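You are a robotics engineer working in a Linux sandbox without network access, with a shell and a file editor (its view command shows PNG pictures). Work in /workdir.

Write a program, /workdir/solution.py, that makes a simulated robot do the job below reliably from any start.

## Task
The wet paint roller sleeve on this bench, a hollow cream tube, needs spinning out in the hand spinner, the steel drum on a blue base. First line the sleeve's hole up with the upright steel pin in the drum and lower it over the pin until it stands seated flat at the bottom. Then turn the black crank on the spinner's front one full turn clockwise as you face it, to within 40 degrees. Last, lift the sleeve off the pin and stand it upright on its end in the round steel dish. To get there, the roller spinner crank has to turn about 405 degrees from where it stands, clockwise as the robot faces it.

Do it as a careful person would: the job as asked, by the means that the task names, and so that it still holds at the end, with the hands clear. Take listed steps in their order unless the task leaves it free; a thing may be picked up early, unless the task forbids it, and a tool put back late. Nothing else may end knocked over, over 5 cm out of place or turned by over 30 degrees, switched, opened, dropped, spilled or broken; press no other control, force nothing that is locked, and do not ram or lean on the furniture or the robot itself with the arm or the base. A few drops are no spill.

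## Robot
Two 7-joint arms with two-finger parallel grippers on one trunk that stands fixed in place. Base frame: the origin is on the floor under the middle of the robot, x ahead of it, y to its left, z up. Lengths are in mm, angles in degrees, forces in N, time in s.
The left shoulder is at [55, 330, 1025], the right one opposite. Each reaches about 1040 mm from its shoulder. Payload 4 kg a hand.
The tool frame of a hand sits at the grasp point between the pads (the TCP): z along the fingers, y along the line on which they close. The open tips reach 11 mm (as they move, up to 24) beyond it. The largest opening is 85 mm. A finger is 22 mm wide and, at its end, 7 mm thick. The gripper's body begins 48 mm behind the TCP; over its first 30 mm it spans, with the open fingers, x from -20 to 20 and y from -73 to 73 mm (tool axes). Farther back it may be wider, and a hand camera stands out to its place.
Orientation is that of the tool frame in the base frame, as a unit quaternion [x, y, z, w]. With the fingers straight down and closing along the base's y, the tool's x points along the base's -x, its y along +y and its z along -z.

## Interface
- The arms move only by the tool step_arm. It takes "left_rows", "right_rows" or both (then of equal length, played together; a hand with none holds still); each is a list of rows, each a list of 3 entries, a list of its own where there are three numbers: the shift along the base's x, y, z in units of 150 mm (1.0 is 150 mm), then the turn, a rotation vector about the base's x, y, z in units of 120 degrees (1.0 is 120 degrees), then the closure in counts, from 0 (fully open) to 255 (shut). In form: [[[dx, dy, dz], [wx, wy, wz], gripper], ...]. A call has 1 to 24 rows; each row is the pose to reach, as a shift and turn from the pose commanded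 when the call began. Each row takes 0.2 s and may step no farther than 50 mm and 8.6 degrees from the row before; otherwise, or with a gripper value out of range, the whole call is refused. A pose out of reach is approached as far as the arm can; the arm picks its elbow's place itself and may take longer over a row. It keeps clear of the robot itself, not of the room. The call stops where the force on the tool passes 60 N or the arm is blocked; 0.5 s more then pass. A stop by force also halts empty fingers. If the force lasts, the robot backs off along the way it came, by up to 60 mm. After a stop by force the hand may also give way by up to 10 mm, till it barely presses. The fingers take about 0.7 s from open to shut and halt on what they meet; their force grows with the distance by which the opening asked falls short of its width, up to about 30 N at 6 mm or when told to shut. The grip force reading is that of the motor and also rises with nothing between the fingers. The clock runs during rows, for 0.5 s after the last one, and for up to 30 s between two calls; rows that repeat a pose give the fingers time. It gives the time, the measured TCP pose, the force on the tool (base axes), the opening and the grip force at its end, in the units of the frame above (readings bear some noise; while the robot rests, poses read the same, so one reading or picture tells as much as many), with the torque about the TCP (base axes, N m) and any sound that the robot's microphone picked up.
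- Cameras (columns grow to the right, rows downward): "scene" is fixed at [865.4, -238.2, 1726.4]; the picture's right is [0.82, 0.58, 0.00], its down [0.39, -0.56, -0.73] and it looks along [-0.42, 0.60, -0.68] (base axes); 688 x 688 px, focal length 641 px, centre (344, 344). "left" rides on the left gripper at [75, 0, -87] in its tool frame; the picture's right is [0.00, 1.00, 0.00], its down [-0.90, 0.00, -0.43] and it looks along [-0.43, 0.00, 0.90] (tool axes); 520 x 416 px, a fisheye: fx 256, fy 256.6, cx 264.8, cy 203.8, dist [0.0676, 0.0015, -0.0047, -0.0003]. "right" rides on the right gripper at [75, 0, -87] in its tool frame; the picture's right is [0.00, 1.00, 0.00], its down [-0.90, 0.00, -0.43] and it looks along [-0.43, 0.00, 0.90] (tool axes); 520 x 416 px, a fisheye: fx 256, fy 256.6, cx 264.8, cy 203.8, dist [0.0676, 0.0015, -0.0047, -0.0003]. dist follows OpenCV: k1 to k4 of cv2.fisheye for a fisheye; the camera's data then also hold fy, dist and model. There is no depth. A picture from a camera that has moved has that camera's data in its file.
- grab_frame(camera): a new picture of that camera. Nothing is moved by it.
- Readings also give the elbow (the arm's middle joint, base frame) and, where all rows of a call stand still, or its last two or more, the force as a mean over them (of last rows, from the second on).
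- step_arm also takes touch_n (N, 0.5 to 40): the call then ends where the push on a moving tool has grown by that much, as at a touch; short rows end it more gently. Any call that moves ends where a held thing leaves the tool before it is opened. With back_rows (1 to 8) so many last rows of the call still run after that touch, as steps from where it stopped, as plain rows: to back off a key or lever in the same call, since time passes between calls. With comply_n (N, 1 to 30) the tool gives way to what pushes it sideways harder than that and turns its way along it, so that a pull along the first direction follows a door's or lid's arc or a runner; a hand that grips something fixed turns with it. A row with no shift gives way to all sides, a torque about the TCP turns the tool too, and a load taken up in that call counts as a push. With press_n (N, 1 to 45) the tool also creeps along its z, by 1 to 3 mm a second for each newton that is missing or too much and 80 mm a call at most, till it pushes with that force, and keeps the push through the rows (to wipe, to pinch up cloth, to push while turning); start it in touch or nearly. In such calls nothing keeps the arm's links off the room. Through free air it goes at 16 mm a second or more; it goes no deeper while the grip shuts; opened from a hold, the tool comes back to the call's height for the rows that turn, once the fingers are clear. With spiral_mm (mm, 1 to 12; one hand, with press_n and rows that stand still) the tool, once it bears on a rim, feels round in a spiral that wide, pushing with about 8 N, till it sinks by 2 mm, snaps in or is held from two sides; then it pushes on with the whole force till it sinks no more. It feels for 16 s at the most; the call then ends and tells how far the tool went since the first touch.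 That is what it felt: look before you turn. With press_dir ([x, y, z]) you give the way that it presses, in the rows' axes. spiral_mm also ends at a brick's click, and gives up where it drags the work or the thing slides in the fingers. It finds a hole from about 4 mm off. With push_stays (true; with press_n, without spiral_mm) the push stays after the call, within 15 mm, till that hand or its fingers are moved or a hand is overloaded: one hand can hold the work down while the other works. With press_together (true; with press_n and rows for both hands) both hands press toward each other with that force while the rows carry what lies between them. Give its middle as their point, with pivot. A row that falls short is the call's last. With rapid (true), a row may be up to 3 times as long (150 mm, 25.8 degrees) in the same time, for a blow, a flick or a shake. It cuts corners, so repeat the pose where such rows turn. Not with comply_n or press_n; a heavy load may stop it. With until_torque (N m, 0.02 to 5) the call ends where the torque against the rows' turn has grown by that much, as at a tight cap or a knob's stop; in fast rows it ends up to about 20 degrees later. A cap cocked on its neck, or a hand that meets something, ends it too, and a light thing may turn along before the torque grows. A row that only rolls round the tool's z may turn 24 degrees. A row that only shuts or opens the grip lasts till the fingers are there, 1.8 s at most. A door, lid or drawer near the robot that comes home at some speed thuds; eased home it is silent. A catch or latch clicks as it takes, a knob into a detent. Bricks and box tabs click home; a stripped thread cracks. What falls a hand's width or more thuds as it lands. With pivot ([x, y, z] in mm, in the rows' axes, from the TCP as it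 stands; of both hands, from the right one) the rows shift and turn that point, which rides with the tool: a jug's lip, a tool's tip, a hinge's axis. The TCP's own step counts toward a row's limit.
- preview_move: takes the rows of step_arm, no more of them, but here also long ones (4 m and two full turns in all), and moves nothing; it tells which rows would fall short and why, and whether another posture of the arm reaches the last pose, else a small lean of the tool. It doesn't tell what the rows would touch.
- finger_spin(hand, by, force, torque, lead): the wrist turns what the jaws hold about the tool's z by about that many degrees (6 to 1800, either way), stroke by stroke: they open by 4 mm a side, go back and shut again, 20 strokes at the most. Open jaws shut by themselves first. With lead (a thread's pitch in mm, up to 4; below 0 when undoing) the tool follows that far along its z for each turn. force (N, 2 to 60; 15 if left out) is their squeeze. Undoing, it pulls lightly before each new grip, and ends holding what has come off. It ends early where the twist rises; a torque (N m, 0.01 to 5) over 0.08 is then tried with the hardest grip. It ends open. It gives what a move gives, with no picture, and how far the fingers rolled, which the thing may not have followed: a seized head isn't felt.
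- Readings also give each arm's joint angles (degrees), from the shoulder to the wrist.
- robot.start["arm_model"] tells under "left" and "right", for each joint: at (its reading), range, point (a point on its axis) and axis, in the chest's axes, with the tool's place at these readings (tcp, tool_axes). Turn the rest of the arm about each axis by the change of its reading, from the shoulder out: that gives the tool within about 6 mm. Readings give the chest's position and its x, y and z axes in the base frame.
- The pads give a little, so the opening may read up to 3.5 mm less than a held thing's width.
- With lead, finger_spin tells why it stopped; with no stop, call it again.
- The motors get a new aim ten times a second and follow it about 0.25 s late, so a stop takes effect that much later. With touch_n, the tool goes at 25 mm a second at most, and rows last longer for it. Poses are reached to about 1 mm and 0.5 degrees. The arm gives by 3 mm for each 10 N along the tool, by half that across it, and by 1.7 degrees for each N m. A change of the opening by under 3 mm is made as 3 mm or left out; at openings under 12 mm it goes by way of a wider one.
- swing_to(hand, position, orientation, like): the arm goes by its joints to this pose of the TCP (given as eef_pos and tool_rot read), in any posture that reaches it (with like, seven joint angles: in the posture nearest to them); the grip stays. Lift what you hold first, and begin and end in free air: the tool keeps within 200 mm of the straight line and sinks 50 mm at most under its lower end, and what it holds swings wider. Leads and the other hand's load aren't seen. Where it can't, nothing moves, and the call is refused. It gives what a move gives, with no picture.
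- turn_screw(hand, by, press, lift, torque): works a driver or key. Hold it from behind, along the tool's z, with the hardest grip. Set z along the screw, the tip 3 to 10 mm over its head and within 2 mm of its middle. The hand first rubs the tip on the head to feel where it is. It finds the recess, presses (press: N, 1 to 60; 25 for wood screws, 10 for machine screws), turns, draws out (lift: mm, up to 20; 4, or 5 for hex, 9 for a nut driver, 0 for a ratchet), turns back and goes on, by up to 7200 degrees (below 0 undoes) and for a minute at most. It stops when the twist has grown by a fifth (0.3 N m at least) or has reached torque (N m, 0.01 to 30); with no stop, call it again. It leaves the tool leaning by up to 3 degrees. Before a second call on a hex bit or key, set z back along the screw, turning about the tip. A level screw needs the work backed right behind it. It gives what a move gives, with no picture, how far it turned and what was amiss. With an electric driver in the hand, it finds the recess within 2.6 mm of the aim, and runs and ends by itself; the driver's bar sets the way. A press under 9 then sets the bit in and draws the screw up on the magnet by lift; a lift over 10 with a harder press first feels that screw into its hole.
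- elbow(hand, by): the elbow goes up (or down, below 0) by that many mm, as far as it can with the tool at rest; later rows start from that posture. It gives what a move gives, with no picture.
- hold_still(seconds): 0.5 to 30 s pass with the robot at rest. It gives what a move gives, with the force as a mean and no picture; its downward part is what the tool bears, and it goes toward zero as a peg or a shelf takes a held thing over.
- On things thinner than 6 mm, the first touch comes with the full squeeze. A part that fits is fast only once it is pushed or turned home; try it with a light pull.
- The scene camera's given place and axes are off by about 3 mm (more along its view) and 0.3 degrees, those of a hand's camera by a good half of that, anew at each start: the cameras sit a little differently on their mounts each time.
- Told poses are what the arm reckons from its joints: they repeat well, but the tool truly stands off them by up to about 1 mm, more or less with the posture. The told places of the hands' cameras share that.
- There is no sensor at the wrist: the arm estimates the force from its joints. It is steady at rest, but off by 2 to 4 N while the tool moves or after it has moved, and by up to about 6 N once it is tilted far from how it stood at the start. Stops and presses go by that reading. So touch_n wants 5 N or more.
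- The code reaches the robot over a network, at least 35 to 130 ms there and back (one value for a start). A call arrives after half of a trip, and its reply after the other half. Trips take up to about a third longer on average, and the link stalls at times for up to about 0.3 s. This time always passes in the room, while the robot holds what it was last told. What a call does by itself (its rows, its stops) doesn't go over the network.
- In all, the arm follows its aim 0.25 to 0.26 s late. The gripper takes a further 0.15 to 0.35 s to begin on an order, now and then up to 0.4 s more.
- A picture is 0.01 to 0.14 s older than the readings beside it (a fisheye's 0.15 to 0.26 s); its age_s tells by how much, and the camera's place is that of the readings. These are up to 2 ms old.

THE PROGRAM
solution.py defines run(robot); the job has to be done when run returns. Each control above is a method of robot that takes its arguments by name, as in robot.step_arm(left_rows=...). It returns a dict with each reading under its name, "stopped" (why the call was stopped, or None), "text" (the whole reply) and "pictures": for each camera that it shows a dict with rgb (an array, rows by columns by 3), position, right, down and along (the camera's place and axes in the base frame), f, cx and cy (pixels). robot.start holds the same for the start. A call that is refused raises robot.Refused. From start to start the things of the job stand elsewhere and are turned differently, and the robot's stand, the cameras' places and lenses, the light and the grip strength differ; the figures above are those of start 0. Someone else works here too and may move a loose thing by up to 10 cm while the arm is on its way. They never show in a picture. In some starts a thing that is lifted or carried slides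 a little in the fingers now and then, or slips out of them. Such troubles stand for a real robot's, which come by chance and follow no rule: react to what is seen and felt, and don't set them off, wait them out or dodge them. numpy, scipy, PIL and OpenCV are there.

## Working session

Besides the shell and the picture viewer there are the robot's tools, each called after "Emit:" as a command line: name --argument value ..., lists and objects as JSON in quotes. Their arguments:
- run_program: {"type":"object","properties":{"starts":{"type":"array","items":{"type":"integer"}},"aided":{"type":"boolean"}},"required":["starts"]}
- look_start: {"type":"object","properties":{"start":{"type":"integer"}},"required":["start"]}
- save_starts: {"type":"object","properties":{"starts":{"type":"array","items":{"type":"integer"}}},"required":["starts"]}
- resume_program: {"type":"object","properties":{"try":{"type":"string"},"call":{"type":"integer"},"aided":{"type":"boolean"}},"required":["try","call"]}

Start 0 reads:
t: 0.0
left_eef_pos: [265.8, 375.3, 1259.8]
left_tool_rot: [0.0, 1.0, -0.001, 0.0]
left_wrist_force: [0.0, 0.0, 0.0]
left_torque: [0.0, 0.0, 0.0]
left_gripper_width: 85.1
left_gripper_force: 0.0
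left_joint angles: [-87.0, -17.2, -42.6, 74.8, -13.1, 117.5, -140.4]
left_elbow: [46.1, 202.0, 1426.0]
right_eef_pos: [374.4, 40.1, 1212.7]
right_tool_rot: [0.001, 1.0, 0.001, 0.001]
right_wrist_force: [0.0, 0.0, 0.0]
right_torque: [0.0, 0.0, 0.0]
right_gripper_width: 85.1
right_gripper_force: 0.0
right_joint angles: [51.6, 27.7, 5.3, 38.8, -2.7, 113.4, 131.9]
right_elbow: [185.9, -178.9, 1397.1]
chest position: [0.1, 0.2, 1024.7]
chest axes: [[1.0, 0.0, 0.0], [0.0, 1.0, 0.0], [0.0, 0.0, 1.0]]
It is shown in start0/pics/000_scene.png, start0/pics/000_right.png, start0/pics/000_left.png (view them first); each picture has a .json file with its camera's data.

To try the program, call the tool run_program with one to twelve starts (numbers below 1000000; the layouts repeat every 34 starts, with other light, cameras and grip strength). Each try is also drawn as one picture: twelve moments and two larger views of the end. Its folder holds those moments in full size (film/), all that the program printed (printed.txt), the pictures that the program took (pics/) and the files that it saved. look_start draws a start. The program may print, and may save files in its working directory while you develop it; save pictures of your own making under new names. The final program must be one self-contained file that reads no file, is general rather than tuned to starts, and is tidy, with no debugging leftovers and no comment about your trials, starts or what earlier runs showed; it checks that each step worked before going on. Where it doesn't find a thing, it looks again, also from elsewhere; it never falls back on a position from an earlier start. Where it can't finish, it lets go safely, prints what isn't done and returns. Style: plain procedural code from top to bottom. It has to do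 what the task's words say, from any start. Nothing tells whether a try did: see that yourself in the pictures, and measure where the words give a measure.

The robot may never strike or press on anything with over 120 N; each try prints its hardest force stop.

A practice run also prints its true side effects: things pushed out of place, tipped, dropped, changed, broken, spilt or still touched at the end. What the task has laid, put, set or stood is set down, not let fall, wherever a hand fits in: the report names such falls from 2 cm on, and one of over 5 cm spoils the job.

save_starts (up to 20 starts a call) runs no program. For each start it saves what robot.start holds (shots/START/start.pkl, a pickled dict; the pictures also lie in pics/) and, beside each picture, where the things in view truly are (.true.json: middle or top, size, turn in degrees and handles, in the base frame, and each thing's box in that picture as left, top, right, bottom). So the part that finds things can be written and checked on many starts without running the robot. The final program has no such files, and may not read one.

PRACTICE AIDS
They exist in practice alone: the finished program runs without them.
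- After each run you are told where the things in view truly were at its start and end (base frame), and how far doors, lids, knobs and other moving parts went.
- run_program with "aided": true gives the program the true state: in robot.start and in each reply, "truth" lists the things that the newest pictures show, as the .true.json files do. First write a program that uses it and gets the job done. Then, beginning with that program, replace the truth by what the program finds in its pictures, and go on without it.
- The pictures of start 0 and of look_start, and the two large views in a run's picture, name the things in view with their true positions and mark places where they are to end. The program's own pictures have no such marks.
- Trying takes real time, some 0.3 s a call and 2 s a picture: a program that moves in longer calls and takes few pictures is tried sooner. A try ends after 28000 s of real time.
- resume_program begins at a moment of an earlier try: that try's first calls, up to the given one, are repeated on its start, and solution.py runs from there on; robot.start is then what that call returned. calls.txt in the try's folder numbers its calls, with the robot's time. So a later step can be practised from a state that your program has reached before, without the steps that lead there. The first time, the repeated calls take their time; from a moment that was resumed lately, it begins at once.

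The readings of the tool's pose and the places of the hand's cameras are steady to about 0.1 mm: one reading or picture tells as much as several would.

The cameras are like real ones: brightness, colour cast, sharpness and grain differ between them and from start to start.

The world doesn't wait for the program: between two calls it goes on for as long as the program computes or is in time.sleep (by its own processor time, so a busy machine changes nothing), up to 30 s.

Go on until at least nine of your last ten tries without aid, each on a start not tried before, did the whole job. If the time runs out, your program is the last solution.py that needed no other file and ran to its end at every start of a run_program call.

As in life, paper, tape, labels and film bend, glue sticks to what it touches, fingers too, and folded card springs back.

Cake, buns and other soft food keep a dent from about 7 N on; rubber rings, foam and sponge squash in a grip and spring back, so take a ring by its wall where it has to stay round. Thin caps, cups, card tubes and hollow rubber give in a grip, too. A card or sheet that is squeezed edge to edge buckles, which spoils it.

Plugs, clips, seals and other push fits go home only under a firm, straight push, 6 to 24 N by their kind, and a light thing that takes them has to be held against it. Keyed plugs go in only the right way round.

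```bash
cd /workdir && ls -laR . | head -50 && cat start0/pics/*.json; nproc; python3 -c "import cv2,scipy,numpy;print(cv2.__version__,scipy.__version__,numpy.__version__)"
```

```text
.:
total 16
drwxr-xr-x  4 agent agent 4096 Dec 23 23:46 .
drwxr-xr-x 22 root  root  4096 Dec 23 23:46 ..
drwxr-xr-x  2 agent agent 4096 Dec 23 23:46 pics
drwxr-xr-x  3 agent agent 4096 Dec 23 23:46 start0

./pics:
total 8
drwxr-xr-x 2 agent agent 4096 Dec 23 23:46 .
drwxr-xr-x 4 agent agent 4096 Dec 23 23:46 ..

./start0:
total 12
drwxr-xr-x 3 agent agent 4096 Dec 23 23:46 .
drwxr-xr-x 4 agent agent 4096 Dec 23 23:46 ..
drwxr-xr-x 2 agent agent 4096 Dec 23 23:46 pics

./start0/pics:
total 1392
drwxr-xr-x 2 agent agent   4096 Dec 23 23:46 .
drwxr-xr-x 3 agent agent   4096 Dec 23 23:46 ..
-rw-r--r-- 1 agent agent    268 Jan  1  1970 000_left.json
-rw-r--r-- 1 agent agent 344554 Jan  1  1970 000_left.png
-rw-r--r-- 1 agent agent    268 Jan  1  1970 000_right.json
-rw-r--r-- 1 agent agent 355477 Jan  1  1970 000_right.png
-rw-r--r-- 1 agent agent    194 Jan  1  1970 000_scene.json
-rw-r--r-- 1 agent agent 696629 Jan  1  1970 000_scene.png
{"position": [190.9, 375.8, 1346.5], "right": [-0.0, 1.0, -0.0022], "down": [0.9025, 0.0009, 0.4309], "along": [0.4309, -0.002, -0.9025], "f": 256.0, "cx": 264.8, "cy": 203.8, "fy": 256.6, "dist": [0.0676, 0.0015, -0.0047, -0.0003], "model": "fisheye", "age_s": 0.223}{"position": [299.4, 40.2, 1300.4], "right": [0.0024, 1.0, 0.0009], "down": [0.902, -0.0026, 0.4317], "along": [0.4317, -0.0002, -0.902], "f": 256.0, "cx": 264.8, "cy": 203.8, "fy": 256.6, "dist": [0.0676, 0.0015, -0.0047, -0.0003], "model": "fisheye", "age_s": 0.226}{"position": [865.4, -238.2, 1726.4], "right": [0.8153, 0.579, 0.0], "down": [0.3949, -0.5561, -0.7314], "along": [-0.4234, 0.5963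, -0.682], "f": 641.0, "cx": 344.0, "cy": 344.0, "age_s": 0.073}2
4.12.0 1.16.1 2.3.5
```

View /workdir/start0/pics/000_scene.png

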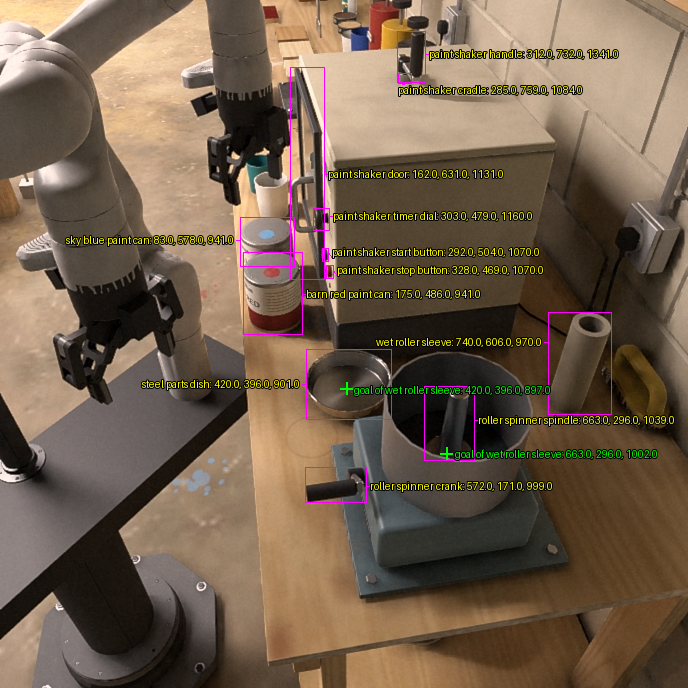

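View /workdir/start0/pics/000_right.png

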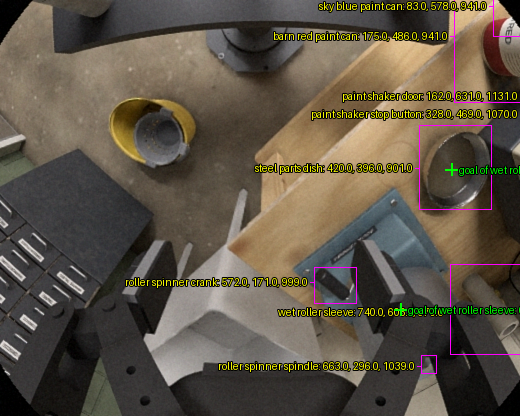

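View /workdir/start0/pics/000_left.png

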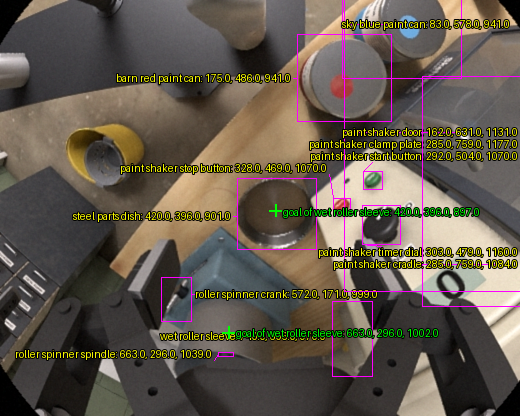

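Emit:
save_starts --starts '[0,1,2,3,4,5,6,7,8,9,10,11,12,13,14,15,16,17,18,19]'

```text
shots/0: start.pkl, pics/000_scene.true.json, pics/000_right.true.json, pics/000_left.true.json
shots/1: start.pkl, pics/000_scene.true.json, pics/000_right.true.json, pics/000_left.true.json
shots/2: start.pkl, pics/000_scene.true.json, pics/000_right.true.json, pics/000_left.true.json
shots/3: start.pkl, pics/000_scene.true.json, pics/000_right.true.json, pics/000_left.true.json
shots/4: start.pkl, pics/000_scene.true.json, pics/000_right.true.json, pics/000_left.true.json
shots/5: start.pkl, pics/000_scene.true.json, pics/000_right.true.json, pics/000_left.true.json
shots/6: start.pkl, pics/000_scene.true.json, pics/000_right.true.json, pics/000_left.true.json
shots/7: start.pkl, pics/000_scene.true.json, pics/000_right.true.json, pics/000_left.true.json
shots/8: start.pkl, pics/000_scene.true.json, pics/000_right.true.json, pics/000_left.true.json
shots/9: start.pkl, pics/000_scene.true.json, pics/000_right.true.json, pics/000_left.true.json
shots/10: start.pkl, pics/000_scene.true.json, pics/000_right.true.json, pics/000_left.true.json
shots/11: start.pkl, pics/000_scene.true.json, pics/000_right.true.json, pics/000_left.true.json
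shots/12: start.pkl, pics/000_scene.true.json, pics/000_right.true.json, pics/000_left.true.json
shots/13: start.pkl, pics/000_scene.true.json, pics/000_right.true.json, pics/000_left.true.json
shots/14: start.pkl, pics/000_scene.true.json, pics/000_right.true.json, pics/000_left.true.json
shots/15: start.pkl, pics/000_scene.true.json, pics/000_right.true.json, pics/000_left.true.json
shots/16: start.pkl, pics/000_scene.true.json, pics/000_right.true.json, pics/000_left.true.json
shots/17: start.pkl, pics/000_scene.true.json, pics/000_right.true.json, pics/000_left.true.json
shots/18: start.pkl, pics/000_scene.true.json, pics/000_right.true.json, pics/000_left.true.json
shots/19: start.pkl, pics/000_scene.true.json, pics/000_right.true.json, pics/000_left.true.json
```

Emit:
save_starts --starts '[20,21,22,23,24,25,26,27,28,29,30,31,32,33]'

```text
shots/20: start.pkl, pics/000_scene.true.json, pics/000_right.true.json, pics/000_left.true.json
shots/21: start.pkl, pics/000_scene.true.json, pics/000_right.true.json, pics/000_left.true.json
shots/22: start.pkl, pics/000_scene.true.json, pics/000_right.true.json, pics/000_left.true.json
shots/23: start.pkl, pics/000_scene.true.json, pics/000_right.true.json, pics/000_left.true.json
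shots/24: start.pkl, pics/000_scene.true.json, pics/000_right.true.json, pics/000_left.true.json
shots/25: start.pkl, pics/000_scene.true.json, pics/000_right.true.json, pics/000_left.true.json
shots/26: start.pkl, pics/000_scene.true.json, pics/000_right.true.json, pics/000_left.true.json
shots/27: start.pkl, pics/000_scene.true.json, pics/000_right.true.json, pics/000_left.true.json
shots/28: start.pkl, pics/000_scene.true.json, pics/000_right.true.json, pics/000_left.true.json
shots/29: start.pkl, pics/000_scene.true.json, pics/000_right.true.json, pics/000_left.true.json
shots/30: start.pkl, pics/000_scene.true.json, pics/000_right.true.json, pics/000_left.true.json
shots/31: start.pkl, pics/000_scene.true.json, pics/000_right.true.json, pics/000_left.true.json
shots/32: start.pkl, pics/000_scene.true.json, pics/000_right.true.json, pics/000_left.true.json
shots/33: start.pkl, pics/000_scene.true.json, pics/000_right.true.json, pics/000_left.true.json
```

```bash
cd /workdir && ls shots/0 shots/0/pics && cat shots/0/pics/000_scene.true.json && python3 -c "
import pickle,pprint
d=pickle.load(open('shots/0/start.pkl','rb'))
for k,v in d.items():
    if k=='pictures':
        for c,p in v.items(): print(c,{a:(b if a!='rgb' else b.shape) for a,b in p.items()})
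    else: print(k,':');pprint.pprint(v,width=200)
"
```

```text
shots/0:
pics
start.pkl

shots/0/pics:
000_left.json
000_left.png
000_left.true.json
000_right.json
000_right.png
000_right.true.json
000_scene.json
000_scene.png
000_scene.true.json
{"time_s": 0.0, "things": [{"name": "wet roller sleeve", "centre": [740.0, 606.0, 970.0], "size": [58.0, 58.0, 180.0], "yaw": 162.0, "tilt": 0, "foot_top_z": [880.0, 1060.0], "box": [548, 312, 611, 414]}, {"name": "roller spinner spindle floor", "top": [663.0, 296.0, 1002.0], "size": [70.0, 70.0], "yaw": -45.0}, {"name": "roller spinner crank", "centre": [572.0, 171.0, 999.0], "handles": [[569.0, 141.0, 1017.0]], "moves": "turns", "axis": [0.71, 0.71, 0.0], "pivot": [578.0, 210.0, 975.0], "now": -45.0, "shut_open": [0.0, 360.0], "box": [305, 467, 366, 502]}, {"name": "steel parts dish", "centre": [420.0, 396.0, 901.0], "size": [150.0, 146.0, 42.0], "yaw": 129.0, "tilt": 0, "foot_top_z": [880.0, 922.0], "box": [306, 349, 391, 419]}, {"name": "paint shaker timer dial", "centre": [303.0, 479.0, 1160.0], "handles": [[300.0, 477.0, 1160.0]], "moves": "turns", "axis": [0.71, 0.71, 0.0], "pivot": [313.0, 490.0, 1160.0], "now": 0.0, "shut_open": [0.0, 240.0], "box": [313, 208, 329, 230]}, {"name": "paint shaker stop button", "centre": [328.0, 469.0, 1070.0], "moves": "slides", "axis": [0.71, 0.71, 0.0], "now": -0.0, "shut_open": [0.0, 4.0], "box": [326, 265, 333, 278]}, {"name": "paint shaker start button", "centre": [292.0, 504.0, 1070.0], "moves": "slides", "axis": [0.71, 0.71, 0.0], "now": -0.0, "shut_open": [0.0, 4.0], "box": [322, 248, 328, 261]}, {"name": "paint shaker door", "centre": [162.0, 631.0, 1131.0], "handles": [[213.0, 524.0, 1130.0]], "moves": "turns", "axis": [0.0, 0.0, -1.0], "pivot": [53.0, 736.0, 880.0], "now": 0.0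, "shut_open": [0.0, 110.0], "box": [290, 67, 324, 279]}, {"name": "barn red paint can", "centre": [175.0, 486.0, 941.0], "size": [106.0, 106.0, 123.0], "yaw": -45.0, "tilt": 0, "foot_top_z": [880.0, 1003.0], "box": [243, 252, 302, 334]}, {"name": "paint shaker handle", "centre": [312.0, 732.0, 1341.0], "handles": [[334.0, 709.0, 1365.0]], "moves": "turns", "axis": [0.0, 0.0, -1.0], "pivot": [285.0, 759.0, 1310.0], "now": 0.0, "shut_open": [0.0, 1440.0], "box": [397, 31, 425, 82]}, {"name": "paint shaker clamp plate", "centre": [285.0, 759.0, 1177.0], "moves": "slides", "axis": [0.0, 0.0, -1.0], "now": 0.0, "shut_open": [0.0, 50.0]}, {"name": "sky blue paint can", "centre": [83.0, 578.0, 941.0], "size": [106.0, 106.0, 123.0], "yaw": -45.0, "tilt": 0, "foot_top_z": [880.0, 1003.0], "box": [240, 217, 294, 266]}, {"name": "paint shaker cradle", "centre": [285.0, 759.0, 1084.0], "moves": "slides", "axis": [0.71, 0.71, 0.0], "now": -0.0, "shut_open": [-12.0, 12.0], "box": [398, 73, 411, 83]}, {"name": "roller spinner spindle", "centre": [663.0, 296.0, 1039.0], "moves": "turns", "axis": [0.0, 0.0, 1.0], "pivot": [663.0, 296.0, 1030.0], "now": -180.0, "shut_open": [0.0, 360.0], "box": [424, 386, 474, 460]}]}stopped :
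None
text :
('t: 0.0\n'
 'left_eef_pos: [265.8, 375.3, 1259.8]\n'
 'left_tool_rot: [0.0, 1.0, -0.001, 0.0]\n'
 'left_wrist_force: [0.0, 0.0, 0.0]\n'
 'left_torque: [0.0, 0.0, 0.0]\n'
 'left_gripper_width: 85.1\n'
 'left_gripper_force: 0.0\n'
 'left_joint angles: [-87.0, -17.2, -42.6, 74.8, -13.1, 117.5, -140.4]\n'
 'left_elbow: [46.1, 202.0, 1426.0]\n'
 'right_eef_pos: [374.4, 40.1, 1212.7]\n'
 'right_tool_rot: [0.001, 1.0, 0.001, 0.001]\n'
 'right_wrist_force: [0.0, 0.0, 0.0]\n'
 'right_torque: [0.0, 0.0, 0.0]\n'
 'right_gripper_width: 85.1\n'
 'right_gripper_force: 0.0\n'
 'right_joint angles: [51.6, 27.7, 5.3, 38.8, -2.7, 113.4, 131.9]\n'
 'right_elbow: [185.9, -178.9, 1397.1]\n'
 'chest position: [0.1, 0.2, 1024.7]\n'
 'chest axes: [[1.0, 0.0, 0.0], [0.0, 1.0, 0.0], [0.0, 0.0, 1.0]]')
t :
0.0
left_eef_pos :
[265.8, 375.3, 1259.8]
left_tool_rot :
[0.0, 1.0, -0.001, 0.0]
left_wrist_force :
[0.0, 0.0, 0.0]
left_torque :
[0.0, 0.0, 0.0]
left_gripper_width :
85.1
left_gripper_force :
0.0
left_joint angles :
[-87.0, -17.2, -42.6, 74.8, -13.1, 117.5, -140.4]
left_elbow :
[46.1, 202.0, 1426.0]
right_eef_pos :
[374.4, 40.1, 1212.7]
right_tool_rot :
[0.001, 1.0, 0.001, 0.001]
right_wrist_force :
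[0.0, 0.0, 0.0]
right_torque :
[0.0, 0.0, 0.0]
right_gripper_width :
85.1
right_gripper_force :
0.0
right_joint angles :
[51.6, 27.7, 5.3, 38.8, -2.7, 113.4, 131.9]
right_elbow :
[185.9, -178.9, 1397.1]
chest position :
[0.1, 0.2, 1024.7]
chest axes :
[[1.0, 0.0, 0.0], [0.0, 1.0, 0.0], [0.0, 0.0, 1.0]]
scene {'position': array([ 865.4, -238.2, 1726.4]), 'right': array([0.8153, 0.579 , 0.    ]), 'down': array([ 0.3949, -0.5561, -0.7314]), 'along': array([-0.4234,  0.5963, -0.682 ]), 'f': 641.0, 'cx': 344.0, 'cy': 344.0, 'age_s': 0.073, 'rgb': (688, 688, 3)}
right {'position': array([ 299.4,   40.2, 1300.4]), 'right': array([2.4e-03, 1.0e+00, 9.0e-04]), 'down': array([ 0.902 , -0.0026,  0.4317]), 'along': array([ 4.317e-01, -2.000e-04, -9.020e-01]), 'f': 256.0, 'cx': 264.8, 'cy': 203.8, 'fy': 256.6, 'dist': array([ 0.0676,  0.0015, -0.0047, -0.0003]), 'model': 'fisheye', 'age_s': 0.226, 'rgb': (416, 520, 3)}
left {'position': array([ 190.9,  375.8, 1346.5]), 'right': array([-0.    ,  1.    , -0.0022]), 'down': array([9.025e-01, 9.000e-04, 4.309e-01]), 'along': array([ 0.4309, -0.002 , -0.9025]), 'f': 256.0, 'cx': 264.8, 'cy': 203.8, 'fy': 256.6, 'dist': array([ 0.0676,  0.0015, -0.0047, -0.0003]), 'model': 'fisheye', 'age_s': 0.223, 'rgb': (416, 520, 3)}
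arm_model :
{'left': {'at': [-87.03, -17.17, -42.58, 74.75, -13.08, 117.48, -140.39],
          'axis': [[0.0, 0.0, -1.0], [-0.9987, 0.0518, 0.0], [-0.0153, -0.2949, 0.9554], [-0.7019, 0.6837, 0.1998], [0.683, 0.5665, 0.461], [-0.638, 0.7701, -0.0011], [0.0003, -0.0011, -1.0]],
          'point': [[60.0, 330.0, -128.4], [54.6, 330.3, 0.0], [45.1, 268.6, 201.0], [46.3, 202.2, 400.7], [193.1, 315.9, 495.5], [265.6, 375.8, 544.4], [265.8, 375.4, 376.9]],
          'range': [[-175.0, 175.0], [-126.0, 126.0], [-175.0, 175.0], [2.0, 145.0], [-175.0, 175.0], [-117.0, 117.0], [-175.0, 175.0]],
          'slides': [False, False, False, False, False, False, False],
          'tcp': [265.8, 375.3, 234.9],
          'tool_axes': [[-1.0, -0.0005, -0.0003], [-0.0005, 1.0, -0.0011], [0.0003, -0.0011, -1.0]]},
 'right': {'at': [51.63, 27.73, 5.26, 38.82, -2.69, 113.39, 131.85],
           'axis': [[0.0, 0.0, 1.0], [-0.784, 0.6207, 0.0], [-0.2888, -0.3648, -0.8852], [-0.7304, 0.6817, -0.0426], [-0.613, -0.6818, -0.3993], [-0.7437, 0.6685, 0.0005], [-0.0013, -0.0021, 1.0]],
           'point': [[60.0, -330.0, -128.4], [64.2, -333.3, 0.0], [130.0, -260.6, 186.2], [186.1, -179.5, 372.2], [309.2, -33.0, 455.1], [374.0, 39.3, 497.4], [374.1, 39.8, 330.0]],
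           'range': [[-175.0, 175.0], [-126.0, 126.0], [-175.0, 175.0], [2.0, 145.0], [-175.0, 175.0], [-117.0, 117.0], [-175.0, 175.0]],
           'slides': [False, False, False, False, False, False, False],
           'tcp': [374.3, 40.1, 187.9],
           'tool_axes': [[-1.0, 0.0017, -0.0013], [0.0017, 1.0, 0.0021], [0.0013, 0.0021, -1.0]]}}
```

```bash
cd /workdir && mkdir -p dev && python3 -c "
import cv2,numpy as np
for k in range(3):
    ims=[]
    for s in range(k*12,k*12+12):
        im=cv2.imread(f'shots/{s}/pics/000_scene.png') if s<34 else np.zeros((688,688,3),np.uint8)
        im=cv2.resize(im,(480,480),interpolation=cv2.INTER_AREA)
        cv2.putText(im,str(s),(5,25),0,0.9,(0,255,255),2)
        ims.append(im)
    cv2.imwrite(f'dev/m{k}.jpg',np.vstack([np.hstack(ims[i:i+4]) for i in (0,4,8)]))
"
```

```text
(no output)
```

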